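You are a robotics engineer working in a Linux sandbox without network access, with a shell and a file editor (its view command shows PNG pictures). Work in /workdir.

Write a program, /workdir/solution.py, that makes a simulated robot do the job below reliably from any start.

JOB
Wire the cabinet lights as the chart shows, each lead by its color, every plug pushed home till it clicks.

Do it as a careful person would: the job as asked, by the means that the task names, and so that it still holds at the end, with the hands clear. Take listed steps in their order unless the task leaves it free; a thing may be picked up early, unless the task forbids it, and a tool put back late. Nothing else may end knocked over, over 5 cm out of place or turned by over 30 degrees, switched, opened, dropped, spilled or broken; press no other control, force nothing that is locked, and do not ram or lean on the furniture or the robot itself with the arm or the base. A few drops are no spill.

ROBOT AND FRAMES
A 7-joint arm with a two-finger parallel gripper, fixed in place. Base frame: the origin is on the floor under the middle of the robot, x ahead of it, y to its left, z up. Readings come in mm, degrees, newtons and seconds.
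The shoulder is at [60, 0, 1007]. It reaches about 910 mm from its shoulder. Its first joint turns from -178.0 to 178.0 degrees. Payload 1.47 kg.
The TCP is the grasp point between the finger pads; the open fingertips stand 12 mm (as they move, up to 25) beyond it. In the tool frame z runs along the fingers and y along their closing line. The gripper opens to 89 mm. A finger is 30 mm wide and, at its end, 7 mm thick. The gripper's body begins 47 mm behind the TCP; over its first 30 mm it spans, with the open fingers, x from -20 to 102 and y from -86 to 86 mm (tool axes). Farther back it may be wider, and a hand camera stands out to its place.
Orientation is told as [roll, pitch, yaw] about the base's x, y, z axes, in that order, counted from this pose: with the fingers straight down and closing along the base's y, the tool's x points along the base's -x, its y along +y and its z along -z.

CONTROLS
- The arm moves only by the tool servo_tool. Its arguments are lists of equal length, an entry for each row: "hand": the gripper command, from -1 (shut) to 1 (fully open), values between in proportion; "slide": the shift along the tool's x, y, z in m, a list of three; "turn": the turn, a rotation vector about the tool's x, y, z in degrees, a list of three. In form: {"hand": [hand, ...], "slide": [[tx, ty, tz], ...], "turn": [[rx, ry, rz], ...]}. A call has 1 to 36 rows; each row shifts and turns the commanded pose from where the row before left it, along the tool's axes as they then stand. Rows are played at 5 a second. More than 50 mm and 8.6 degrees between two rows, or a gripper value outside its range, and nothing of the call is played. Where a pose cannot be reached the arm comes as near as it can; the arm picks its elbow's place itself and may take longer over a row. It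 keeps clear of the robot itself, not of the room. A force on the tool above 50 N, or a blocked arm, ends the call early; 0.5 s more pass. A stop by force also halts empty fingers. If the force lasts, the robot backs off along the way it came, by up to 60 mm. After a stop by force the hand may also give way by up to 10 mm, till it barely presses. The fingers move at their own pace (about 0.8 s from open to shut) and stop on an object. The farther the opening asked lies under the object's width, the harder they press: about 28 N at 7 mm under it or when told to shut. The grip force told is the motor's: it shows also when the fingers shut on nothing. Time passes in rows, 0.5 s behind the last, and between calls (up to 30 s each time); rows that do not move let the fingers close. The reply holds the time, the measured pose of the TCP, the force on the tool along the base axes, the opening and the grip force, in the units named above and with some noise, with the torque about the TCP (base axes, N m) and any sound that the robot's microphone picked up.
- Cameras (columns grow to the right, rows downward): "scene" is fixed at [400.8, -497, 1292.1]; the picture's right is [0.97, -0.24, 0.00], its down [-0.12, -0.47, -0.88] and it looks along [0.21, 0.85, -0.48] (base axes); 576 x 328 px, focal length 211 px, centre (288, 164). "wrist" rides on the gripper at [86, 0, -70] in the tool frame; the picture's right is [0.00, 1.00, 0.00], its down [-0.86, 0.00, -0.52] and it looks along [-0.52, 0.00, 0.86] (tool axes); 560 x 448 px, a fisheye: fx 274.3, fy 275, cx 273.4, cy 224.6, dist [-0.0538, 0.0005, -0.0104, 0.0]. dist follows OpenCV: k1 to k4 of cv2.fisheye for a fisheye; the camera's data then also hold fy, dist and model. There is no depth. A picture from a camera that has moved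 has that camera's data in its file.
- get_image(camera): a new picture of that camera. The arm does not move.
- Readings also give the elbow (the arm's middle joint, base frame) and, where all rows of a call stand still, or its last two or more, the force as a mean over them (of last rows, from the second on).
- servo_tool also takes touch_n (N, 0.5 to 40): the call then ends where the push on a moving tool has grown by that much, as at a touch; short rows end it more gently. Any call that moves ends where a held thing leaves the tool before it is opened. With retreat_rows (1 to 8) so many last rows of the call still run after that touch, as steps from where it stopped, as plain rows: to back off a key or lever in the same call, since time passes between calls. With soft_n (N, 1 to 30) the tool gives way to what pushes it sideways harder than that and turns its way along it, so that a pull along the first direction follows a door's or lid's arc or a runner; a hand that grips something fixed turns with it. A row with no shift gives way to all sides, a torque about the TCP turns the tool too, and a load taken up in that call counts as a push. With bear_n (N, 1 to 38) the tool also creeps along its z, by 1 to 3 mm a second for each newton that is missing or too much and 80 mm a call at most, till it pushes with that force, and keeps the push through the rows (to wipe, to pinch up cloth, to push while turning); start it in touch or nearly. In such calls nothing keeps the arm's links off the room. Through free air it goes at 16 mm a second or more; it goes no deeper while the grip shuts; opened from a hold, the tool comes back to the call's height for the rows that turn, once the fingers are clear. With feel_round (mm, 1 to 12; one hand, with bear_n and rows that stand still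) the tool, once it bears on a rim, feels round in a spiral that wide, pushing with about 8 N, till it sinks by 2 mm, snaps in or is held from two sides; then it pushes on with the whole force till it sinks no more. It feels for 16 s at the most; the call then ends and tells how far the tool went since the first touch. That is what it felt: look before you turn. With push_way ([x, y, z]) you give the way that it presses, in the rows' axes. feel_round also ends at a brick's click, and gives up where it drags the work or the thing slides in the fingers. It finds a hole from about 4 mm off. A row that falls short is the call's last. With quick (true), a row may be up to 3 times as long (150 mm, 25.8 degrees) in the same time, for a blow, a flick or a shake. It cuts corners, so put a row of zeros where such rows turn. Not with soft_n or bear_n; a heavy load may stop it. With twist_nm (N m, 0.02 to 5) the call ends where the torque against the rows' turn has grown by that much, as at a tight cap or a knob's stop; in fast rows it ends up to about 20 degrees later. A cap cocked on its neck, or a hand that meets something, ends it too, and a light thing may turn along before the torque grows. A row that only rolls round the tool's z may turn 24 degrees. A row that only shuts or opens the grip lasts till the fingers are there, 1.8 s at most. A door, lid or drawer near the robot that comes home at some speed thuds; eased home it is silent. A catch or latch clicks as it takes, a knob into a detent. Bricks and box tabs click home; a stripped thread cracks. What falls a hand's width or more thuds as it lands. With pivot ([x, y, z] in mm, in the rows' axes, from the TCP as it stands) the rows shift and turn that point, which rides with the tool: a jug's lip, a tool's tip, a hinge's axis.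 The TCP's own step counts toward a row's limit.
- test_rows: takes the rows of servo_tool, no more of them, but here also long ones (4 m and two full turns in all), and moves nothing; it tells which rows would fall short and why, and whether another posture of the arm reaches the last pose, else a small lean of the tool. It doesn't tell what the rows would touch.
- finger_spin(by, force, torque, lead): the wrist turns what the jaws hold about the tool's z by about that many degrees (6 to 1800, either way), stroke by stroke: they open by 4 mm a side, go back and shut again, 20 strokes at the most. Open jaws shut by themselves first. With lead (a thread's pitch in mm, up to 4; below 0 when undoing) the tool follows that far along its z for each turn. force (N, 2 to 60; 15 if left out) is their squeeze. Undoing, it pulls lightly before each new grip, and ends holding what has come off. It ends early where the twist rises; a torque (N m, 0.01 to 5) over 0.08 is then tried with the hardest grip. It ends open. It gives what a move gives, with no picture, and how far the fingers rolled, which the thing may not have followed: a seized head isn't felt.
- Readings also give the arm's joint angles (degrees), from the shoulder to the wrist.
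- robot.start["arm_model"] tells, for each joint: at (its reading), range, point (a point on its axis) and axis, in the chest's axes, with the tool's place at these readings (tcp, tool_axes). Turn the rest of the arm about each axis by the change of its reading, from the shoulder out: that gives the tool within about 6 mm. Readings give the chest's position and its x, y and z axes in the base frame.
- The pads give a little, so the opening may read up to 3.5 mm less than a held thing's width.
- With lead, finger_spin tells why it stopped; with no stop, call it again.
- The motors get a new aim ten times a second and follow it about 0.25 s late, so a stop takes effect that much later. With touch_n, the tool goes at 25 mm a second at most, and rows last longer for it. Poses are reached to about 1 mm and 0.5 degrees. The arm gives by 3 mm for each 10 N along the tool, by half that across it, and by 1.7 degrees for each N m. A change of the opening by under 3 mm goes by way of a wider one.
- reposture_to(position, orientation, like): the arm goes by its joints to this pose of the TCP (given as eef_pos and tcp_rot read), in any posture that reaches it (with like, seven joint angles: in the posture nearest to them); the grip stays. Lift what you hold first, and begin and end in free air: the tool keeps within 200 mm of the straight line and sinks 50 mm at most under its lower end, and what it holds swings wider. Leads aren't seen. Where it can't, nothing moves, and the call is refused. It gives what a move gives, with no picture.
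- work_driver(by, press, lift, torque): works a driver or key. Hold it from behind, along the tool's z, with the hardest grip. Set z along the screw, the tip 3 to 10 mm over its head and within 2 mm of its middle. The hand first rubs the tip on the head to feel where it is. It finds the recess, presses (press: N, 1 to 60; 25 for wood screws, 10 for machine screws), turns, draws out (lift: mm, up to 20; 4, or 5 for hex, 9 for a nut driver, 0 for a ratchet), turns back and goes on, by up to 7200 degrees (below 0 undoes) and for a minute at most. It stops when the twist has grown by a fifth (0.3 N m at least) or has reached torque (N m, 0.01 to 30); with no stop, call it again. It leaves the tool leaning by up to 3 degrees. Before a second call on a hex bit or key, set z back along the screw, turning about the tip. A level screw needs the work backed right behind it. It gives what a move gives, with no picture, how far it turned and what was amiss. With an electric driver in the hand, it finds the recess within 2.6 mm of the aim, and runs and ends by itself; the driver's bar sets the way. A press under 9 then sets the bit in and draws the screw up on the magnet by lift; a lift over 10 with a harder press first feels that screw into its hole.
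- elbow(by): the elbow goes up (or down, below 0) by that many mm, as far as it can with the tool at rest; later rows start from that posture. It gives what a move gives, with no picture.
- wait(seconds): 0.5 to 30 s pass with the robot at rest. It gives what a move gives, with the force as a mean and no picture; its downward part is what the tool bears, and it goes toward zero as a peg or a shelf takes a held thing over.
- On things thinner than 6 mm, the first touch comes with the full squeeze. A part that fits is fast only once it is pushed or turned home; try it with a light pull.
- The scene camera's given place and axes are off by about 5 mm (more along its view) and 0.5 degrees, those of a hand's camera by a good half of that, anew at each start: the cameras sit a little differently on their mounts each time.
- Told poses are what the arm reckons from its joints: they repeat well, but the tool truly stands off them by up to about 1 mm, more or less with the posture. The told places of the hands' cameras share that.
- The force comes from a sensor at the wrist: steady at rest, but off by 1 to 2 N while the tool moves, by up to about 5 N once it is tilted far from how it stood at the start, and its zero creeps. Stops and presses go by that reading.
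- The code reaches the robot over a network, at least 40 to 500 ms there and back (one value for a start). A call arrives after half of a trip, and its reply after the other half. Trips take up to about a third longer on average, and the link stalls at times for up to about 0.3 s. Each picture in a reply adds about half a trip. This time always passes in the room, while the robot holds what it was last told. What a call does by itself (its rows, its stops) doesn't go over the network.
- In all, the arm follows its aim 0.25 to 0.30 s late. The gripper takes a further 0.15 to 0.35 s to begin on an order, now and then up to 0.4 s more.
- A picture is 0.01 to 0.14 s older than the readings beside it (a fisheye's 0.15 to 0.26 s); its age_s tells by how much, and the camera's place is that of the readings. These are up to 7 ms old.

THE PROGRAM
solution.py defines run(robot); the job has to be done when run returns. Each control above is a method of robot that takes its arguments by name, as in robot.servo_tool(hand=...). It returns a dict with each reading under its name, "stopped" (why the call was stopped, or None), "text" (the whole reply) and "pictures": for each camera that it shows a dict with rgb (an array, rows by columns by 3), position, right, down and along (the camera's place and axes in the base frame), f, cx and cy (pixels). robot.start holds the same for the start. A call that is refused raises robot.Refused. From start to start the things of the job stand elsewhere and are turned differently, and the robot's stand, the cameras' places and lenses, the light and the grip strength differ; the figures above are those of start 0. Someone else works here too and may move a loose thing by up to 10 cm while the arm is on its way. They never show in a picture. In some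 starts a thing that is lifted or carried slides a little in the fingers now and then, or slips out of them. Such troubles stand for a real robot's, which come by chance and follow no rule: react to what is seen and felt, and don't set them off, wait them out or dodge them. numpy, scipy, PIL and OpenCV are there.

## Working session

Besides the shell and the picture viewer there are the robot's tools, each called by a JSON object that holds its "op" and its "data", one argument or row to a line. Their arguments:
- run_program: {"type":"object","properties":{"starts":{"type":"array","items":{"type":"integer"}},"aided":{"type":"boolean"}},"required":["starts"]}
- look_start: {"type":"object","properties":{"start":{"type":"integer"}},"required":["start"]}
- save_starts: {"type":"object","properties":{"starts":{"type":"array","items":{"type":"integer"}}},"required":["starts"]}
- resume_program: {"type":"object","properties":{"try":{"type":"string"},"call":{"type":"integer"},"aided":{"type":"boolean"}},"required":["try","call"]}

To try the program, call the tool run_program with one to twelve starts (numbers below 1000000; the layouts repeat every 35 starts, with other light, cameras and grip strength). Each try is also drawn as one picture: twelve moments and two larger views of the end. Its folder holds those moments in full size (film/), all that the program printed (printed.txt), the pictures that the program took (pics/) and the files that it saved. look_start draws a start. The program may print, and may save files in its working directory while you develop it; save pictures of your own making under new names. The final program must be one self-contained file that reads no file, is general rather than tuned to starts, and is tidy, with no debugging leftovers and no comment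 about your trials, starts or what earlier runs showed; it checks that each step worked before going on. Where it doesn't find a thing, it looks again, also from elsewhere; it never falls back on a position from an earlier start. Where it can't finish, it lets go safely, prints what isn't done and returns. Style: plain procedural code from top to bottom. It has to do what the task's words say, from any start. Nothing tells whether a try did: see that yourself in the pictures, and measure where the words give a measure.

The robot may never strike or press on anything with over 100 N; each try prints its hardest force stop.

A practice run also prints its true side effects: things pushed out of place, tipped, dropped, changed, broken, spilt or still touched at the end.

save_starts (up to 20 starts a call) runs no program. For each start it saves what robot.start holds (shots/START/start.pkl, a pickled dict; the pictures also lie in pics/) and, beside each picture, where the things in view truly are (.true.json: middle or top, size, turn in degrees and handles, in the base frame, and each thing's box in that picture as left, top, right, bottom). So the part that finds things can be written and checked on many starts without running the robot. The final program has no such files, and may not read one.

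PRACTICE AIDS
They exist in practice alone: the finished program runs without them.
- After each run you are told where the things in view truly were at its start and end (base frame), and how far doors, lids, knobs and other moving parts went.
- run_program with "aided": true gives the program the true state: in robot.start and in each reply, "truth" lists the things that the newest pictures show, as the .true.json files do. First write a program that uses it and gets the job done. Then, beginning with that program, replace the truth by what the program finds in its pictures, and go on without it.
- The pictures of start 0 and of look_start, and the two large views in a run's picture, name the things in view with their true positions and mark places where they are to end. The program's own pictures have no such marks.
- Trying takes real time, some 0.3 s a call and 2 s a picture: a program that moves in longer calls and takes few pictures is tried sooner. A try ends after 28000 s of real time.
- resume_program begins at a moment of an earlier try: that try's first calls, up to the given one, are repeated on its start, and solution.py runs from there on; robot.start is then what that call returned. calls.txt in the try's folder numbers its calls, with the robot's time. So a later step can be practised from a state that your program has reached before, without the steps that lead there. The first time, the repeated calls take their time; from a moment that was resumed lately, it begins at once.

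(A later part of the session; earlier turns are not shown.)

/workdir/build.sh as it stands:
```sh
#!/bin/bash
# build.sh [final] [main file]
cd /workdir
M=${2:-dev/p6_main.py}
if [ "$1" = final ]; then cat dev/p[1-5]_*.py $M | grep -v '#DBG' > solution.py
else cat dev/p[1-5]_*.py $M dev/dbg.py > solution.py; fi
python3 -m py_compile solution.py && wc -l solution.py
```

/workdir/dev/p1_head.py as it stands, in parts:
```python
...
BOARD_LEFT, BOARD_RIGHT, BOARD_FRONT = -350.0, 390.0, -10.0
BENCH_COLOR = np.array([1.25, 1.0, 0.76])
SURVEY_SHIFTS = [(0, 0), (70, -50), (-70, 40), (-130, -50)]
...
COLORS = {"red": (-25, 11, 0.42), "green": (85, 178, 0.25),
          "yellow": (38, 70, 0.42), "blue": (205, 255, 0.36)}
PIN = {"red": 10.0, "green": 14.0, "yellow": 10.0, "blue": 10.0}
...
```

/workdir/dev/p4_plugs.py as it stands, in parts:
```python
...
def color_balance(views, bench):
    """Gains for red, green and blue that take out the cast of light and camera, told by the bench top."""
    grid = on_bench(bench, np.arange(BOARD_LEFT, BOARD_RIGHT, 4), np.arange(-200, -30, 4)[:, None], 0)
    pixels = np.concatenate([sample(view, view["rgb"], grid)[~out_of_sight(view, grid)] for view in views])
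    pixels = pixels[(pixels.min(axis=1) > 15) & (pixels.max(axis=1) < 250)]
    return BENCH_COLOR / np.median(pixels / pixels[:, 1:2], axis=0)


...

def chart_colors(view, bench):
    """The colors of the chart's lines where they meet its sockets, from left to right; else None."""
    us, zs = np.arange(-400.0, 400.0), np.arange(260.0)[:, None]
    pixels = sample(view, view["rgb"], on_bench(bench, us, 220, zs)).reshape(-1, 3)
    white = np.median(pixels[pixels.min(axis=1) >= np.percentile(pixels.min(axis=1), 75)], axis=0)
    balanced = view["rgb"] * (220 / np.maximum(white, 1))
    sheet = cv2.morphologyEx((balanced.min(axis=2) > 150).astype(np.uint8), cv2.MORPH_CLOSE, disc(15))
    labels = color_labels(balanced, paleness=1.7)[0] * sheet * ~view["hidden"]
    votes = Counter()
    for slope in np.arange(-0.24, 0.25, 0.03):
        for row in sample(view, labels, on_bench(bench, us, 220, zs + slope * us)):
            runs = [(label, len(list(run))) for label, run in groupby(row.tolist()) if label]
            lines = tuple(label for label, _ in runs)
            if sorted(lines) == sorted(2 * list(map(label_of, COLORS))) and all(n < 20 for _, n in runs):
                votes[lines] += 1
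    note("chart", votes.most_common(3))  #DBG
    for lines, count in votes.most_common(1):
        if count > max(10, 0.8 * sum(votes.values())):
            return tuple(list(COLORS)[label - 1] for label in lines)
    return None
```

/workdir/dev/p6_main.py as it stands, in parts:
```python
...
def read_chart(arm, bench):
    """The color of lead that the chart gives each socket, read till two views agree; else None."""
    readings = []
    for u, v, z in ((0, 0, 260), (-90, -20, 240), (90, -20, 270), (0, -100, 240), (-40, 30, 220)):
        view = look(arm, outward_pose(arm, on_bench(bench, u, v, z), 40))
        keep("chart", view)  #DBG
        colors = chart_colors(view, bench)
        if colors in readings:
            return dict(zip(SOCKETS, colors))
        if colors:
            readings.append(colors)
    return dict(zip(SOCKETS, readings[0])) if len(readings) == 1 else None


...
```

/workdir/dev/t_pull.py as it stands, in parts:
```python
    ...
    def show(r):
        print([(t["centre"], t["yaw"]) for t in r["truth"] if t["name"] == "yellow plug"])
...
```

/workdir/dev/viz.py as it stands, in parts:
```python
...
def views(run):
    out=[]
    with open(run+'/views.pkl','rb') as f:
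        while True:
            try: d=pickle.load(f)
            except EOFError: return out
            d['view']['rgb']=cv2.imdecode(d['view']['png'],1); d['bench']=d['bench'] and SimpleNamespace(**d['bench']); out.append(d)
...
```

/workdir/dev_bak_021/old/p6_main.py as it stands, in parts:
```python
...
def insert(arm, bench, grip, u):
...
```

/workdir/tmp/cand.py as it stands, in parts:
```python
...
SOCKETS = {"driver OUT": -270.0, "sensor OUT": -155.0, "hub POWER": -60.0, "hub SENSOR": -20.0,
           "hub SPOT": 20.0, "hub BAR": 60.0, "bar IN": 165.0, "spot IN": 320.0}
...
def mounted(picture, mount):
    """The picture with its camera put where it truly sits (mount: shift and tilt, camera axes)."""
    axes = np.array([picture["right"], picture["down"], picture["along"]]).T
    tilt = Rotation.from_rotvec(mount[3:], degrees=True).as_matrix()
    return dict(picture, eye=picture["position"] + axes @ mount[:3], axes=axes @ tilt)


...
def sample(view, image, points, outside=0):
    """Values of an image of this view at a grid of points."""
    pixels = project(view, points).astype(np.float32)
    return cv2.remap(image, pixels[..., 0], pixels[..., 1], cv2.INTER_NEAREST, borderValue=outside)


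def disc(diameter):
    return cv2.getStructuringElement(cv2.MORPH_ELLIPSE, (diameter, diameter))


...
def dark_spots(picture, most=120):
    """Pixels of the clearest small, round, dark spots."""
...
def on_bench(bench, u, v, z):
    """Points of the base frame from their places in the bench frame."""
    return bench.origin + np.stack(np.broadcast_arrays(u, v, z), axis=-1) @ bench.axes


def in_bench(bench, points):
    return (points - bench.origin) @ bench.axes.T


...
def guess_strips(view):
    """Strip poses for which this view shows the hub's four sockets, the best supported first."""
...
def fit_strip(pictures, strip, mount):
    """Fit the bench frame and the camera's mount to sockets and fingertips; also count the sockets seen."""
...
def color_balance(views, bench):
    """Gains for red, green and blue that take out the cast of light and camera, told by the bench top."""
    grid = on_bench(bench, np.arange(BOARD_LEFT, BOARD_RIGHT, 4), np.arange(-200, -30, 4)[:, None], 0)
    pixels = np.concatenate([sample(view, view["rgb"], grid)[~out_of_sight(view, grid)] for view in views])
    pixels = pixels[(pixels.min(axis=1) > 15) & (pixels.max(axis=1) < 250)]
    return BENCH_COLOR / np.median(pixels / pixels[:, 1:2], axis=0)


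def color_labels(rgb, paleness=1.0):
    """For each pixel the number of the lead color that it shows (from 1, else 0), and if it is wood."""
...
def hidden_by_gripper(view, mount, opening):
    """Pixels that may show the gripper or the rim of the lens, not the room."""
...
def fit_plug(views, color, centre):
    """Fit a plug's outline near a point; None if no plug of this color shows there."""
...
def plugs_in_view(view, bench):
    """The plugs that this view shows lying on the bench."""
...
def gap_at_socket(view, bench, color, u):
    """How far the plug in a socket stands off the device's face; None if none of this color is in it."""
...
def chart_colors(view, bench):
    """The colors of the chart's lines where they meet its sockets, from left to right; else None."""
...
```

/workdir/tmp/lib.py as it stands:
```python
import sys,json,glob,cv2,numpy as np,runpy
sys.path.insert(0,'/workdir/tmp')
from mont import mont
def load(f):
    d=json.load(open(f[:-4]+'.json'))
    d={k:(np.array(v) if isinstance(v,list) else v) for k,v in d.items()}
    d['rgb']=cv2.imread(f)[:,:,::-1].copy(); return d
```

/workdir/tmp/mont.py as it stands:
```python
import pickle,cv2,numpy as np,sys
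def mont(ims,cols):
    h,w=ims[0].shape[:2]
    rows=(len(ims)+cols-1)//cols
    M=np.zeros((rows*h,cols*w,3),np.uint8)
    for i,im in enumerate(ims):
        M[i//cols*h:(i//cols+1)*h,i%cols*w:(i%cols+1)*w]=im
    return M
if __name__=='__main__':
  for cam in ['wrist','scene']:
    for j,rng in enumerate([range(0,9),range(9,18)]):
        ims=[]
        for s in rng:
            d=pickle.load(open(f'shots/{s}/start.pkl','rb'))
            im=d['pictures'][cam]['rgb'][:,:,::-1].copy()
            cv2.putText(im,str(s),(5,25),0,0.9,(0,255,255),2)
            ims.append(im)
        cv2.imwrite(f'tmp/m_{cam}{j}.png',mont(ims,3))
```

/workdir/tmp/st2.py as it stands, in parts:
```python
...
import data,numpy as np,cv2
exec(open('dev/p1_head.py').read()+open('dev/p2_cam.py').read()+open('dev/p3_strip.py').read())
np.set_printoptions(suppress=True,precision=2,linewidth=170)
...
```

View /workdir/tmp/show.png

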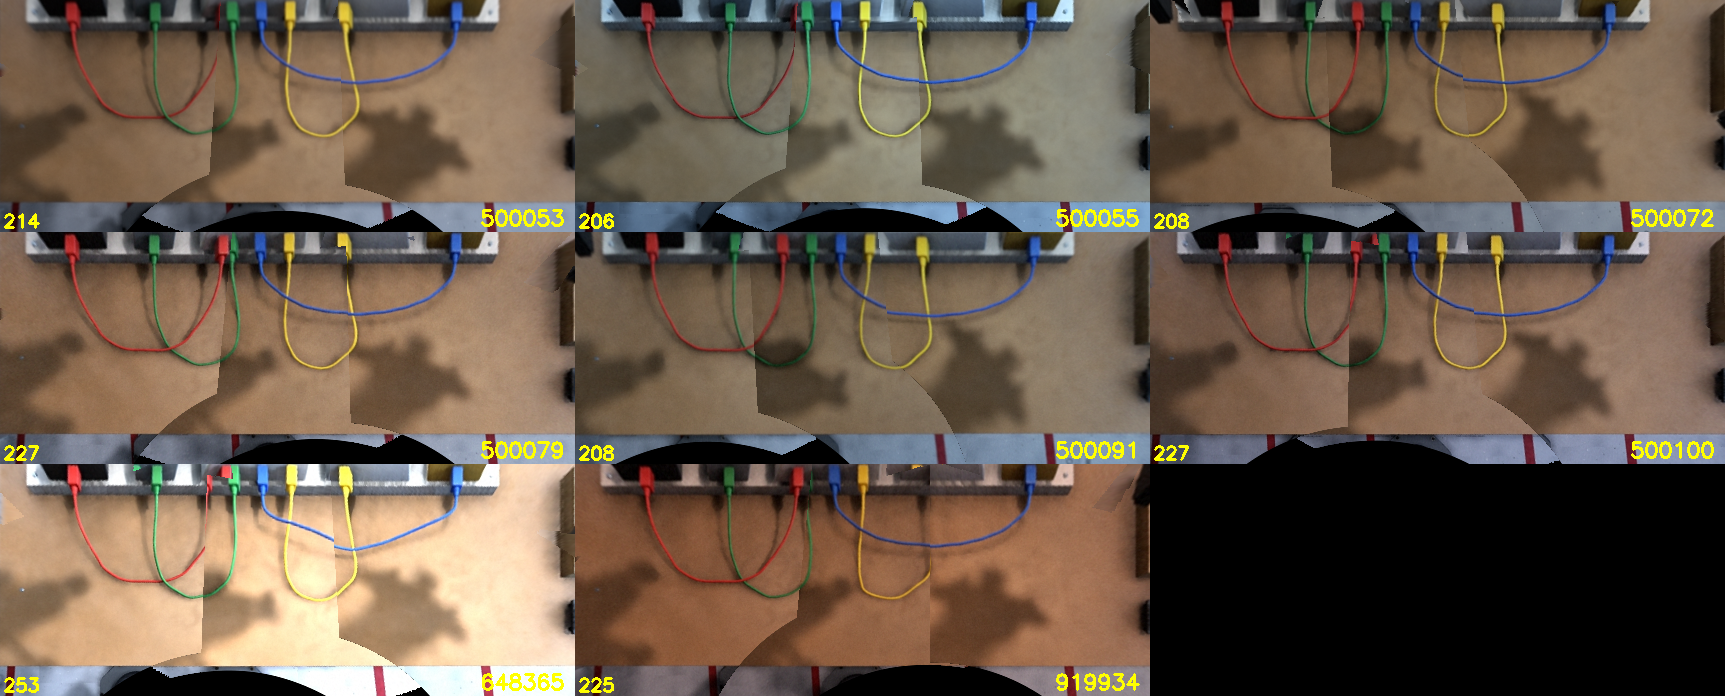

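```bash
cd /workdir && cat > tmp/stress.py <<'EOF'
import sys,os,pickle; sys.path.insert(0,'/workdir/tmp')
from lib import *
from multiprocessing import Pool
cv2.setNumThreads(1)
exec(open('/workdir/tmp/cand.py').read())
CASES={'as is':([1,1,1],0),'dark':([.5,.5,.5],1.5),'very dark':([.38,.38,.38],1.5),'bright':([1.7,1.7,1.7],0),'warm':([1.2,1,.85],1),'cool':([.8,1,1.2],1),'green':([.85,1.05,.85],1),'magenta':([1.1,.9,1.12],1)}
def one(a):
    r,case=a;g,nz=CASES[case];rng=np.random.default_rng(0)
    alt=lambda im:np.clip(im*np.array(g)+rng.normal(0,1,im.shape)*nz,0,255).astype('u1')
    fs=sorted(glob.glob(r+'/pics/*_wrist.png'));P=[]
    for f in fs[1:7]:
        p=load(f);p['rgb']=alt(p['rgb']);v=mounted(p,np.zeros(6));v['hidden']=hidden_by_gripper(v,np.zeros(6),89);v['spots']=dark_spots(v);P.append(v)
    for gs in [s for p in P[:3] for s in guess_strips(p)[:2]]:
        bench,mount,seen=fit_strip(P[:3],gs,np.zeros(6))
        if seen>=6:break
    else: return r,case,'NO STRIP'
    bench,mount,seen=fit_strip(P,np.append(bench.origin,bench.heading),mount)
    gains=color_balance(P,bench);D=[]
    with open(r+'/views.pkl','rb') as f:
        while True:
            try:D.append(pickle.load(f))
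            except EOFError:break
    def view(d):
        v=dict(d['view']);v['rgb']=alt(cv2.imdecode(v['png'],1));v=mounted(v,mount)
        v['labels'],v['wood']=color_labels(v['rgb']*gains);v['hidden']=hidden_by_gripper(v,mount,d['last']['gripper_width']);return v
    err=np.abs(bench.origin-D[0]['bench']['origin']).max()
    chart=[chart_colors(view(d),bench) for d in D if d['name']=='chart']
    found=[p for d in [d for d in D if d['name']=='survey'][:3] for p in plugs_in_view(view(d),bench)]
    u=[];[u.append(p) for p in found if all(np.linalg.norm(p.centre-q.centre)>15 for q in u)]
    import re
    log=[(int(m[0]),m[1],np.array(m[2].split(),float)) for m in re.findall(r'\[(\d+)\] plug (\w+) \[([^\]]*)\]',open(r+'/log.txt').read())]
    b0=SimpleNamespace(**D[0]['bench']);res=[]
    for i,d in enumerate(D):
        for c,col,p in log:
            if d['name']=='hover' and d['call']==c:
                t=view(D[i-1]);p0=on_bench(b0,*p);f=fit_plug([t],col,np.append(p0[:2],bench.origin[2]+7))
                f=f and fit_plug([t,view(d)],col,f.centre)
                res.append(np.linalg.norm((f.centre-p0)[:2]) if f else 99)
    cols=('red','green','red','green','blue','yellow','yellow','blue')
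    gaps=[gap_at_socket(view(d),bench,c,uu) for d,c,uu in zip([d for d in D if d['name']=='inspect'],cols,SOCKETS.values())]
    return r[-6:],case,f"strip {seen} {err:.1f} chart {sum(c==cols for c in chart)}/{len(chart)} plugs {len(u)} miss {sum(x==99 for x in res)} err {max([x for x in res if x<99] or [0]):.1f} gaps none {sum(x is None for x in gaps)} max {max([x for x in gaps if x is not None] or [0])}"
if __name__=='__main__':
    jobs=[('/workdir/runs/027_start'+s,c) for c in CASES for s in ('500072','500053','500079')]
    with Pool(os.cpu_count()) as p:
        for x in p.imap(one,jobs): print(*x,flush=True)
EOF
time python3 tmp/stress.py
```

```text
500072 as is strip 8 0.0 chart 2/2 plugs 8 miss 0 err 0.1 gaps none 0 max -0.5
500053 as is strip 8 0.0 chart 2/2 plugs 8 miss 0 err 0.1 gaps none 0 max -0.25
500079 as is strip 8 0.0 chart 2/2 plugs 8 miss 0 err 0.1 gaps none 0 max 0.25
500072 dark strip 8 0.0 chart 2/2 plugs 8 miss 0 err 1.9 gaps none 0 max -0.5
500053 dark strip 8 0.2 chart 2/2 plugs 8 miss 0 err 1.1 gaps none 0 max -0.25
500079 dark strip 8 0.0 chart 2/2 plugs 8 miss 0 err 1.0 gaps none 0 max 0.25
500072 very dark strip 8 0.0 chart 2/2 plugs 8 miss 0 err 5.3 gaps none 0 max 0.5
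500053 very dark strip 8 0.2 chart 2/2 plugs 8 miss 0 err 2.4 gaps none 0 max 0.5
500079 very dark strip 8 0.0 chart 2/2 plugs 9 miss 0 err 2.0 gaps none 0 max 0.25
500072 bright strip 8 0.0 chart 2/2 plugs 8 miss 0 err 0.3 gaps none 0 max -0.5
500053 bright strip 8 0.0 chart 2/2 plugs 8 miss 0 err 0.7 gaps none 0 max -0.25
500079 bright strip 8 0.0 chart 0/2 plugs 8 miss 1 err 1.2 gaps none 0 max 0.25
500072 warm strip 8 0.0 chart 2/2 plugs 8 miss 0 err 0.2 gaps none 0 max -0.75
500053 warm strip 8 0.0 chart 2/2 plugs 8 miss 0 err 0.1 gaps none 0 max -0.25
500079 warm strip 8 0.0 chart 2/2 plugs 8 miss 0 err 0.1 gaps none 0 max 0.25
500072 cool strip 8 0.1 chart 2/2 plugs 8 miss 0 err 0.2 gaps none 0 max -0.75
500053 cool strip 8 0.1 chart 2/2 plugs 8 miss 0 err 0.2 gaps none 0 max -0.25
500079 cool strip 8 0.0 chart 2/2 plugs 8 miss 0 err 0.2 gaps none 0 max 0.25
500072 green strip 8 0.0 chart 2/2 plugs 8 miss 0 err 0.2 gaps none 0 max -0.5
500053 green strip 8 0.2 chart 2/2 plugs 8 miss 0 err 0.2 gaps none 0 max -0.5
500079 green strip 8 0.0 chart 2/2 plugs 8 miss 0 err 0.2 gaps none 0 max 0.25
500072 magenta strip 8 0.0 chart 2/2 plugs 8 miss 0 err 0.2 gaps none 0 max -0.5
500053 magenta strip 8 0.0 chart 2/2 plugs 8 miss 0 err 0.2 gaps none 0 max -0.25
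500079 magenta strip 8 0.0 chart 2/2 plugs 8 miss 0 err 0.2 gaps none 0 max 0.25
real	4m18.351s
user	8m13.449s
sys	0m9.722s
```

```bash
cd /workdir && cat > tmp/ch.py <<'EOF'
import sys,os,pickle; sys.path.insert(0,'/workdir/tmp')
from lib import *
exec(open('/workdir/tmp/cand.py').read())
ims=[]
for r,g in (('500079',1.7),('648365',1.0)):
    D=[]
    with open(f'/workdir/runs/027_start{r}/views.pkl','rb') as f:
        for _ in range(2): D.append(pickle.load(f))
    for d in D:
        v=dict(d['view']);v['rgb']=np.clip(cv2.imdecode(v['png'],1)*g,0,255).astype('u1');bench=SimpleNamespace(**d['bench'])
        v['hidden']=hidden_by_gripper(v,np.zeros(6),89)
        us, zs = np.arange(-400.0, 400.0), np.arange(260.0)[:, None];G=on_bench(bench, us, 220, zs)
        pixels = sample(v, v["rgb"], G).reshape(-1, 3)
        white = np.median(pixels[pixels.min(axis=1) >= np.percentile(pixels.min(axis=1), 75)], axis=0)
        balanced = v["rgb"] * (220 / np.maximum(white, 1))
        sheet = cv2.morphologyEx((balanced.min(axis=2) > 150).astype(np.uint8), cv2.MORPH_CLOSE, disc(15))
        lab = color_labels(balanced, paleness=1.7)[0] * sheet * ~v["hidden"]
        pal=np.array([[0,0,0],[0,0,255],[0,255,0],[0,255,255],[255,0,0]],'u1');o=pal[lab];o[(sheet>0)&(lab==0)]=70
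        ims+=[sample(v,v['rgb'],G)[::-1,:,::-1].copy(),sample(v,o,G)[::-1].copy()]
cv2.imwrite('/workdir/tmp/show.png',mont(ims,2))
EOF
python3 tmp/ch.py
```

```text
(no output)
```

View /workdir/tmp/show.png

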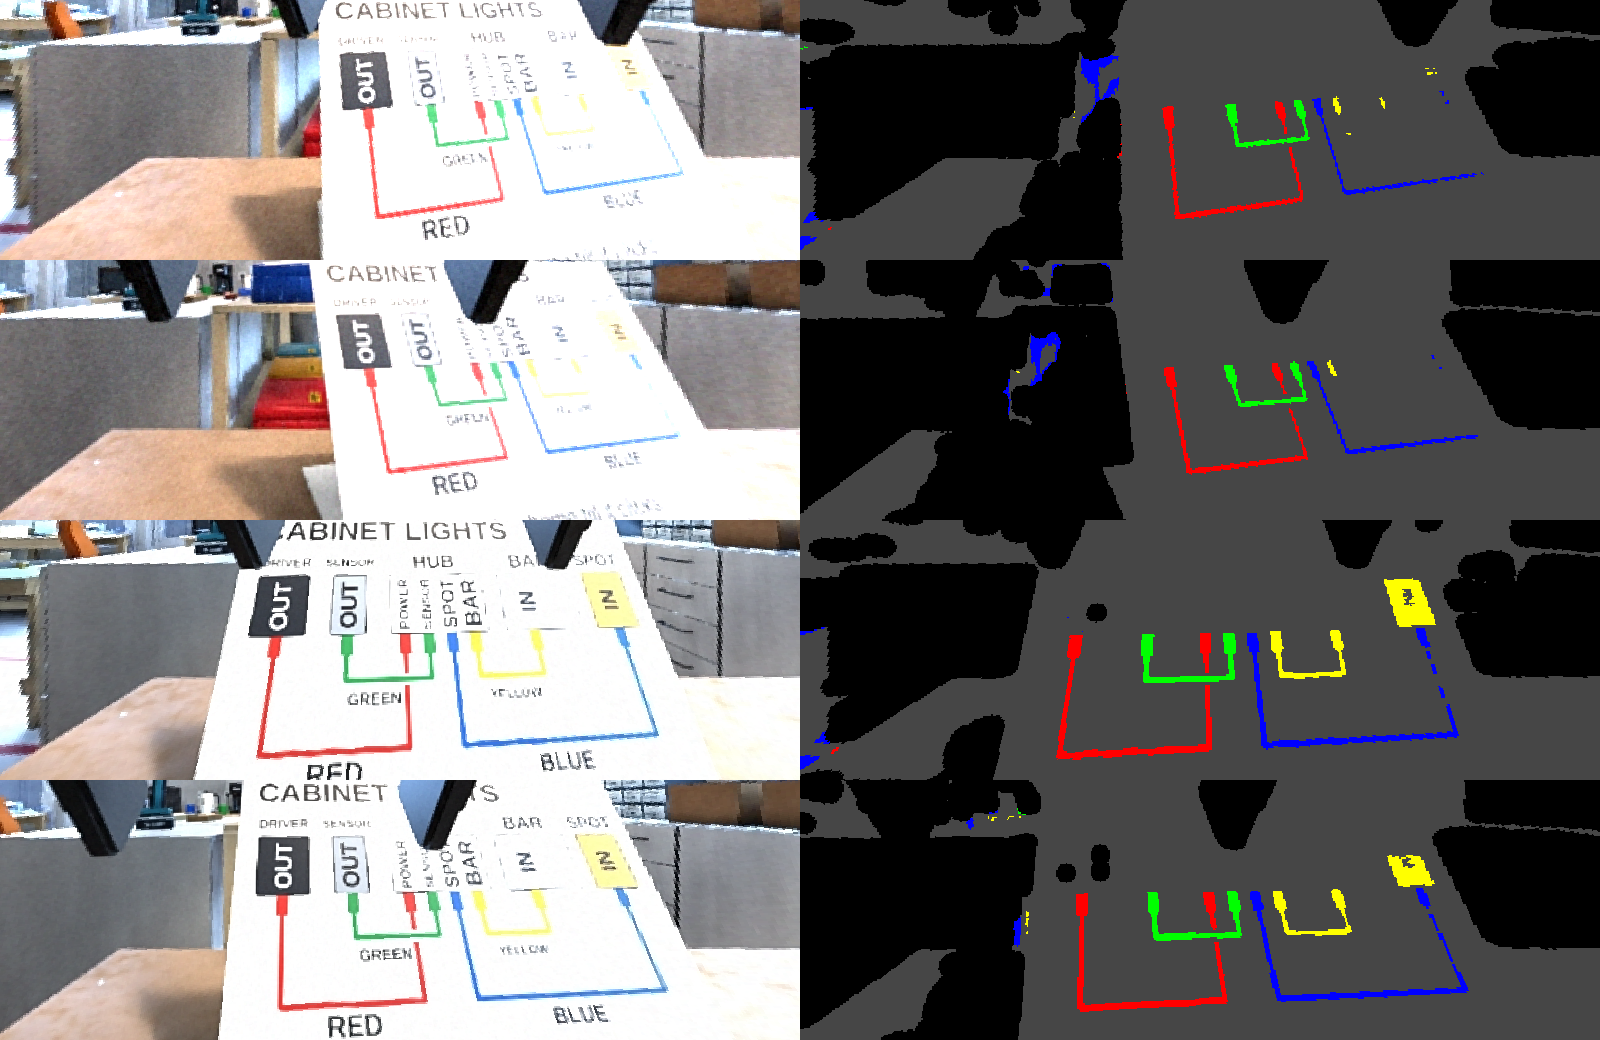

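```bash
cd /workdir && python3 - <<'EOF'
def sub(f,a,b):
    s=open(f).read(); assert s.count(a)==1,(f,a,s.count(a)); open(f,'w').write(s.replace(a,b))
sub('dev/p1_head.py','BENCH_COLOR = np.array([1.25, 1.0, 0.76])','BENCH_COLOR = np.array([135.0, 108.0, 82.0])')
sub('dev/p1_head.py','"blue": (205, 255, 0.36)','"blue": (192, 255, 0.36)')
sub('dev/p4_plugs.py','np.median(pixels / pixels[:, 1:2], axis=0)','np.median(pixels, axis=0)')
sub('dev/p4_plugs.py','"""Gains for red, green and blue that take out the cast of light and camera, told by the bench top."""','"""Gains for red, green and blue that even out brightness and cast, as the bench top shows them."""')
sub('dev/p4_plugs.py','def chart_colors(view, bench):','def chart_colors(view, bench, paleness):')
sub('dev/p4_plugs.py','color_labels(balanced, paleness=1.7)','color_labels(balanced, paleness)')
sub('dev/p6_main.py','colors = chart_colors(view, bench)','colors = chart_colors(view, bench, paleness=1.7) or chart_colors(view, bench, paleness=4.0)')
s=open('tmp/stress.py').read()
s=s.replace("chart=[chart_colors(view(d),bench) for","chart=[chart_colors(view(d),bench,1.7) or chart_colors(view(d),bench,4.0) for")
s=s.replace("for c in CASES for s in ('500072','500053','500079')]","for c in ('as is','dark','very dark','bright','cool') for s in ('500072','500053','500079')]+[('/workdir/runs/027_start'+s,'as is') for s in ('919934','500055','648365','500100','500091')]")
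open('tmp/stress.py','w').write(s)
EOF
./build.sh final && cp solution.py tmp/cand.py && time python3 tmp/stress.py
```

```text
870 solution.py
500072 as is strip 8 0.0 chart 2/2 plugs 8 miss 0 err 0.2 gaps none 0 max -0.5
500053 as is strip 8 0.0 chart 2/2 plugs 8 miss 0 err 0.3 gaps none 0 max -0.25
500079 as is strip 8 0.0 chart 2/2 plugs 8 miss 0 err 0.2 gaps none 0 max 0.25
500072 dark strip 8 0.0 chart 2/2 plugs 8 miss 0 err 0.6 gaps none 0 max -0.75
500053 dark strip 8 0.2 chart 2/2 plugs 8 miss 0 err 0.4 gaps none 0 max -0.25
500079 dark strip 8 0.0 chart 2/2 plugs 8 miss 0 err 0.2 gaps none 0 max 0.25
500072 very dark strip 8 0.0 chart 2/2 plugs 8 miss 0 err 0.4 gaps none 0 max -0.75
500053 very dark strip 8 0.2 chart 2/2 plugs 8 miss 0 err 0.2 gaps none 0 max -0.25
500079 very dark strip 8 0.0 chart 2/2 plugs 9 miss 0 err 0.5 gaps none 0 max 0.25
500072 bright strip 8 0.0 chart 2/2 plugs 8 miss 0 err 0.3 gaps none 0 max -0.5
500053 bright strip 8 0.0 chart 2/2 plugs 8 miss 0 err 0.6 gaps none 0 max -0.25
500079 bright strip 8 0.0 chart 0/2 plugs 8 miss 1 err 1.2 gaps none 0 max 0.25
500072 cool strip 8 0.1 chart 2/2 plugs 9 miss 0 err 0.3 gaps none 0 max -0.75
500053 cool strip 8 0.1 chart 2/2 plugs 8 miss 0 err 0.2 gaps none 0 max -0.25
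500079 cool strip 8 0.0 chart 2/2 plugs 8 miss 0 err 0.2 gaps none 0 max 0.25
919934 as is strip 8 0.0 chart 2/2 plugs 8 miss 0 err 0.1 gaps none 0 max 0.0
500055 as is strip 8 0.0 chart 2/2 plugs 8 miss 0 err 0.1 gaps none 0 max 0.5
648365 as is strip 8 0.0 chart 2/2 plugs 8 miss 0 err 0.2 gaps none 0 max 0.25
500100 as is strip 8 0.0 chart 2/2 plugs 8 miss 0 err 0.2 gaps none 0 max 0.0
500091 as is strip 8 0.0 chart 2/2 plugs 8 miss 0 err 0.1 gaps none 0 max 0.0
real	3m24.765s
user	6m27.418s
sys	0m10.467s
```

```bash
cd /workdir && sed -i 's/color_labels(balanced, paleness=1.7)/color_labels(balanced, P)/; s/for r,g in ((.500079.,1.7),(.648365.,1.0)):/for r,g,P in (("500079",1.7,2.8),("500079",1.7,4.0)):/' tmp/ch.py && python3 tmp/ch.py && python3 - <<'EOF'
import sys,pickle; sys.path.insert(0,'/workdir/tmp')
from lib import *
exec(open('/workdir/tmp/cand.py').read())
for r,g,nz in (('500072',[.8,1,1.2],1),('500079',[.38]*3,1.5)):
    D=[]
    with open(f'/workdir/runs/027_start{r}/views.pkl','rb') as f:
        for _ in range(5): D.append(pickle.load(f))
    bench=SimpleNamespace(**D[0]['bench']);rng=np.random.default_rng(0)
    for rep in range(3):
        V=[]
        for d in D[2:]:
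            v=dict(d['view']);im=cv2.imdecode(v['png'],1);v['rgb']=np.clip(im*np.array(g)+rng.normal(0,1,im.shape)*nz,0,255).astype('u1');v['hidden']=hidden_by_gripper(v,np.zeros(6),89);V.append(v)
        gains=color_balance(V,bench);F=[]
        for v in V:
            v['labels'],v['wood']=color_labels(v['rgb']*gains);F+=plugs_in_view(v,bench)
        print(r,sorted((p.color[0],*map(int,in_bench(bench,p.centre)[:2]),round(float(p.match),2)) for p in F))
EOF
```

```text
500072 [('b', 264, -50, 0.82), ('b', 393, -80, 0.81), ('g', -120, -95, 0.85), ('g', -119, -95, 0.82), ('g', -5, -159, 0.79), ('g', -5, -159, 0.85), ('r', -192, -71, 0.83), ('r', -191, -71, 0.82), ('r', -64, -104, 0.85), ('r', -63, -104, 0.84), ('y', 60, -43, 0.74), ('y', 60, -42, 0.77), ('y', 62, -42, 0.63), ('y', 188, -76, 0.81), ('y', 189, -75, 0.72)]
500072 [('b', 264, -49, 0.82), ('b', 393, -80, 0.81), ('g', -120, -95, 0.85), ('g', -119, -95, 0.81), ('g', -5, -159, 0.8), ('g', -5, -159, 0.85), ('r', -192, -71, 0.83), ('r', -191, -71, 0.81), ('r', -64, -104, 0.85), ('r', -63, -104, 0.83), ('y', 60, -42, 0.75), ('y', 60, -42, 0.76), ('y', 63, -42, 0.62), ('y', 188, -76, 0.81), ('y', 189, -76, 0.72)]
500072 [('b', 264, -50, 0.82), ('b', 393, -80, 0.81), ('g', -120, -95, 0.85), ('g', -119, -95, 0.82), ('g', -5, -159, 0.8), ('g', -5, -159, 0.85), ('r', -192, -71, 0.83), ('r', -191, -71, 0.81), ('r', -64, -105, 0.86), ('r', -63, -104, 0.84), ('y', 60, -43, 0.75), ('y', 60, -42, 0.76), ('y', 62, -43, 0.64), ('y', 188, -76, 0.81), ('y', 189, -76, 0.73)]
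500079 [('b', 147, -175, 0.86), ('b', 147, -174, 0.86), ('b', 275, -201, 0.79), ('b', 276, -200, 0.85), ('g', -222, -42, 0.82), ('g', -222, -42, 0.82), ('g', -90, -40, 0.84), ('g', -89, -39, 0.82), ('r', -275, -150, 0.83), ('r', -275, -149, 0.84), ('r', -160, -215, 0.84), ('r', -160, -214, 0.84), ('y', 82, -63, 0.67), ('y', 84, -62, 0.74), ('y', 86, -61, 0.77), ('y', 192, -139, 0.77), ('y', 193, -138, 0.76)]
500079 [('b', 147, -175, 0.86), ('b', 147, -174, 0.86), ('b', 275, -201, 0.78), ('b', 276, -200, 0.84), ('g', -222, -42, 0.82), ('g', -222, -42, 0.82), ('g', -90, -40, 0.84), ('g', -89, -39, 0.82), ('r', -275, -150, 0.84), ('r', -275, -149, 0.84), ('r', -160, -215, 0.83), ('r', -160, -214, 0.85), ('y', 83, -64, 0.73), ('y', 83, -63, 0.65), ('y', 86, -61, 0.77), ('y', 191, -139, 0.78), ('y', 193, -137, 0.76)]
500079 [('b', 147, -175, 0.86), ('b', 147, -174, 0.86), ('b', 275, -201, 0.79), ('b', 276, -200, 0.84), ('g', -222, -42, 0.82), ('g', -222, -42, 0.82), ('g', -91, -40, 0.84), ('g', -89, -39, 0.82), ('r', -275, -150, 0.84), ('r', -275, -149, 0.83), ('r', -160, -215, 0.83), ('r', -160, -214, 0.84), ('y', 83, -63, 0.64), ('y', 84, -62, 0.74), ('y', 85, -61, 0.79), ('y', 192, -138, 0.79), ('y', 193, -138, 0.77)]
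```

View /workdir/tmp/show.png

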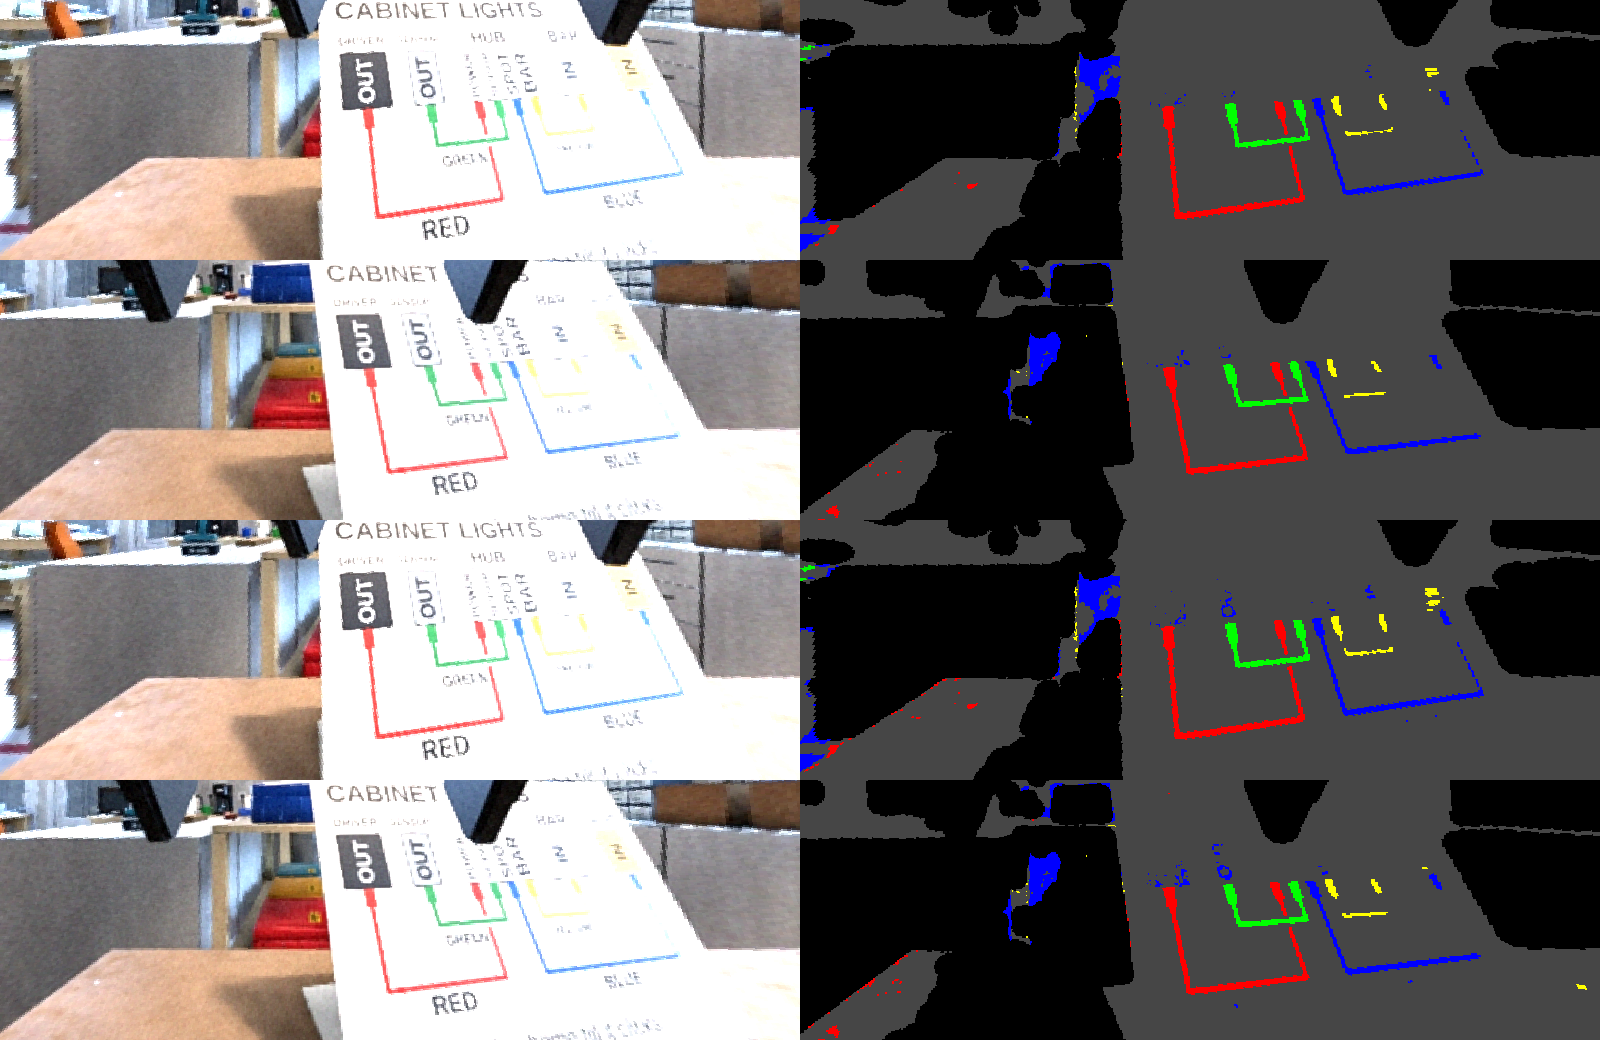

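```bash
cd /workdir && cp tmp/cand.py tmp/cand_old.py && python3 - <<'EOF'
def sub(f,a,b):
    s=open(f).read(); assert s.count(a)==1,(f,a,s.count(a)); open(f,'w').write(s.replace(a,b))
sub('dev/p4_plugs.py','''    sheet = cv2.morphologyEx((balanced.min(axis=2) > 150).astype(np.uint8), cv2.MORPH_CLOSE, disc(15))
''','''    paper = (balanced.min(axis=2) > 150) & (np.ptp(balanced, axis=2) < 60 / paleness)
    paper = cv2.morphologyEx(paper.astype(np.uint8), cv2.MORPH_OPEN, disc(3))
    sheet = cv2.morphologyEx(paper, cv2.MORPH_CLOSE, disc(15))
''')
EOF
./build.sh final && cp solution.py tmp/cand.py && cat > tmp/charts.py <<'EOF'
import sys,os,pickle,collections; sys.path.insert(0,'/workdir/tmp')
from lib import *
from multiprocessing import Pool
from types import SimpleNamespace
cv2.setNumThreads(1)
N={k:runpy.run_path(f'/workdir/tmp/{k}.py') for k in ('cand_old','cand')}
cols=('red','green','red','green','blue','yellow','yellow','blue')
def one(r):
    D=[];out=[]
    with open(r+'/views.pkl','rb') as f:
        for _ in range(2): D.append(pickle.load(f))
    for d in D:
        if d['name']!='chart': continue
        for g in (1.0,0.5,1.6):
            v=dict(d['view']);v['rgb']=np.clip(cv2.imdecode(v['png'],1)*g,0,255).astype('u1');b=SimpleNamespace(**d['bench'])
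            v['hidden']=N['cand']['hidden_by_gripper'](v,np.zeros(6),89)
            for k,S in N.items():
                c=S['chart_colors'](v,b,1.7) or S['chart_colors'](v,b,4.0)
                out.append((g,k,'none' if c is None else 'ok' if c==cols else 'WRONG',r[-12:]))
    return out
if __name__=='__main__':
    runs=sorted(glob.glob('/workdir/runs/01[1235]_*')+glob.glob('/workdir/runs/027_*'))
    with Pool(os.cpu_count()) as p: R=sum(p.map(one,runs),[])
    for k,n in sorted(collections.Counter(x[:3] for x in R).items()): print(k,n,[x[3] for x in R if x[:3]==k][:6] if k[2]!='ok' else '')
EOF
time python3 tmp/charts.py
```

```text
872 solution.py
(0.5, 'cand', 'none') 2 ['13_start1068', '13_start1068']
(0.5, 'cand', 'ok') 94 
(0.5, 'cand_old', 'none') 3 ['13_start1068', '13_start1068', '13_start8426']
(0.5, 'cand_old', 'ok') 93 
(1.0, 'cand', 'none') 2 ['13_start1068', '13_start1068']
(1.0, 'cand', 'ok') 94 
(1.0, 'cand_old', 'none') 3 ['13_start1068', '13_start1068', '13_start8426']
(1.0, 'cand_old', 'ok') 93 
(1.6, 'cand', 'WRONG') 1 ['_start648365']
(1.6, 'cand', 'none') 3 ['13_start1068', '13_start1068', '_start648365']
(1.6, 'cand', 'ok') 92 
(1.6, 'cand_old', 'WRONG') 2 ['5_start75757', '_start648365']
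(1.6, 'cand_old', 'none') 15 ['/012_start38', '/012_start50', '/012_start51', '13_start1068', '13_start1068', '3_start11582']
(1.6, 'cand_old', 'ok') 79 
real	2m27.182s
user	3m58.644s
sys	0m48.744s
```

```bash
cd /workdir && wc -l solution.py && cmp solution.py tmp/cand.py; grep -nE "note\(|keep\(|snapshot|recorded|DBG|FAULT|truth|open\(" solution.py; awk 'length>120{print FILENAME": "FNR}' solution.py; python3 -m py_compile solution.py && echo ok; python3 -m pyflakes solution.py 2>&1 | head
```

```text
872 solution.py
ok
python3.13: No module named pyflakes
```

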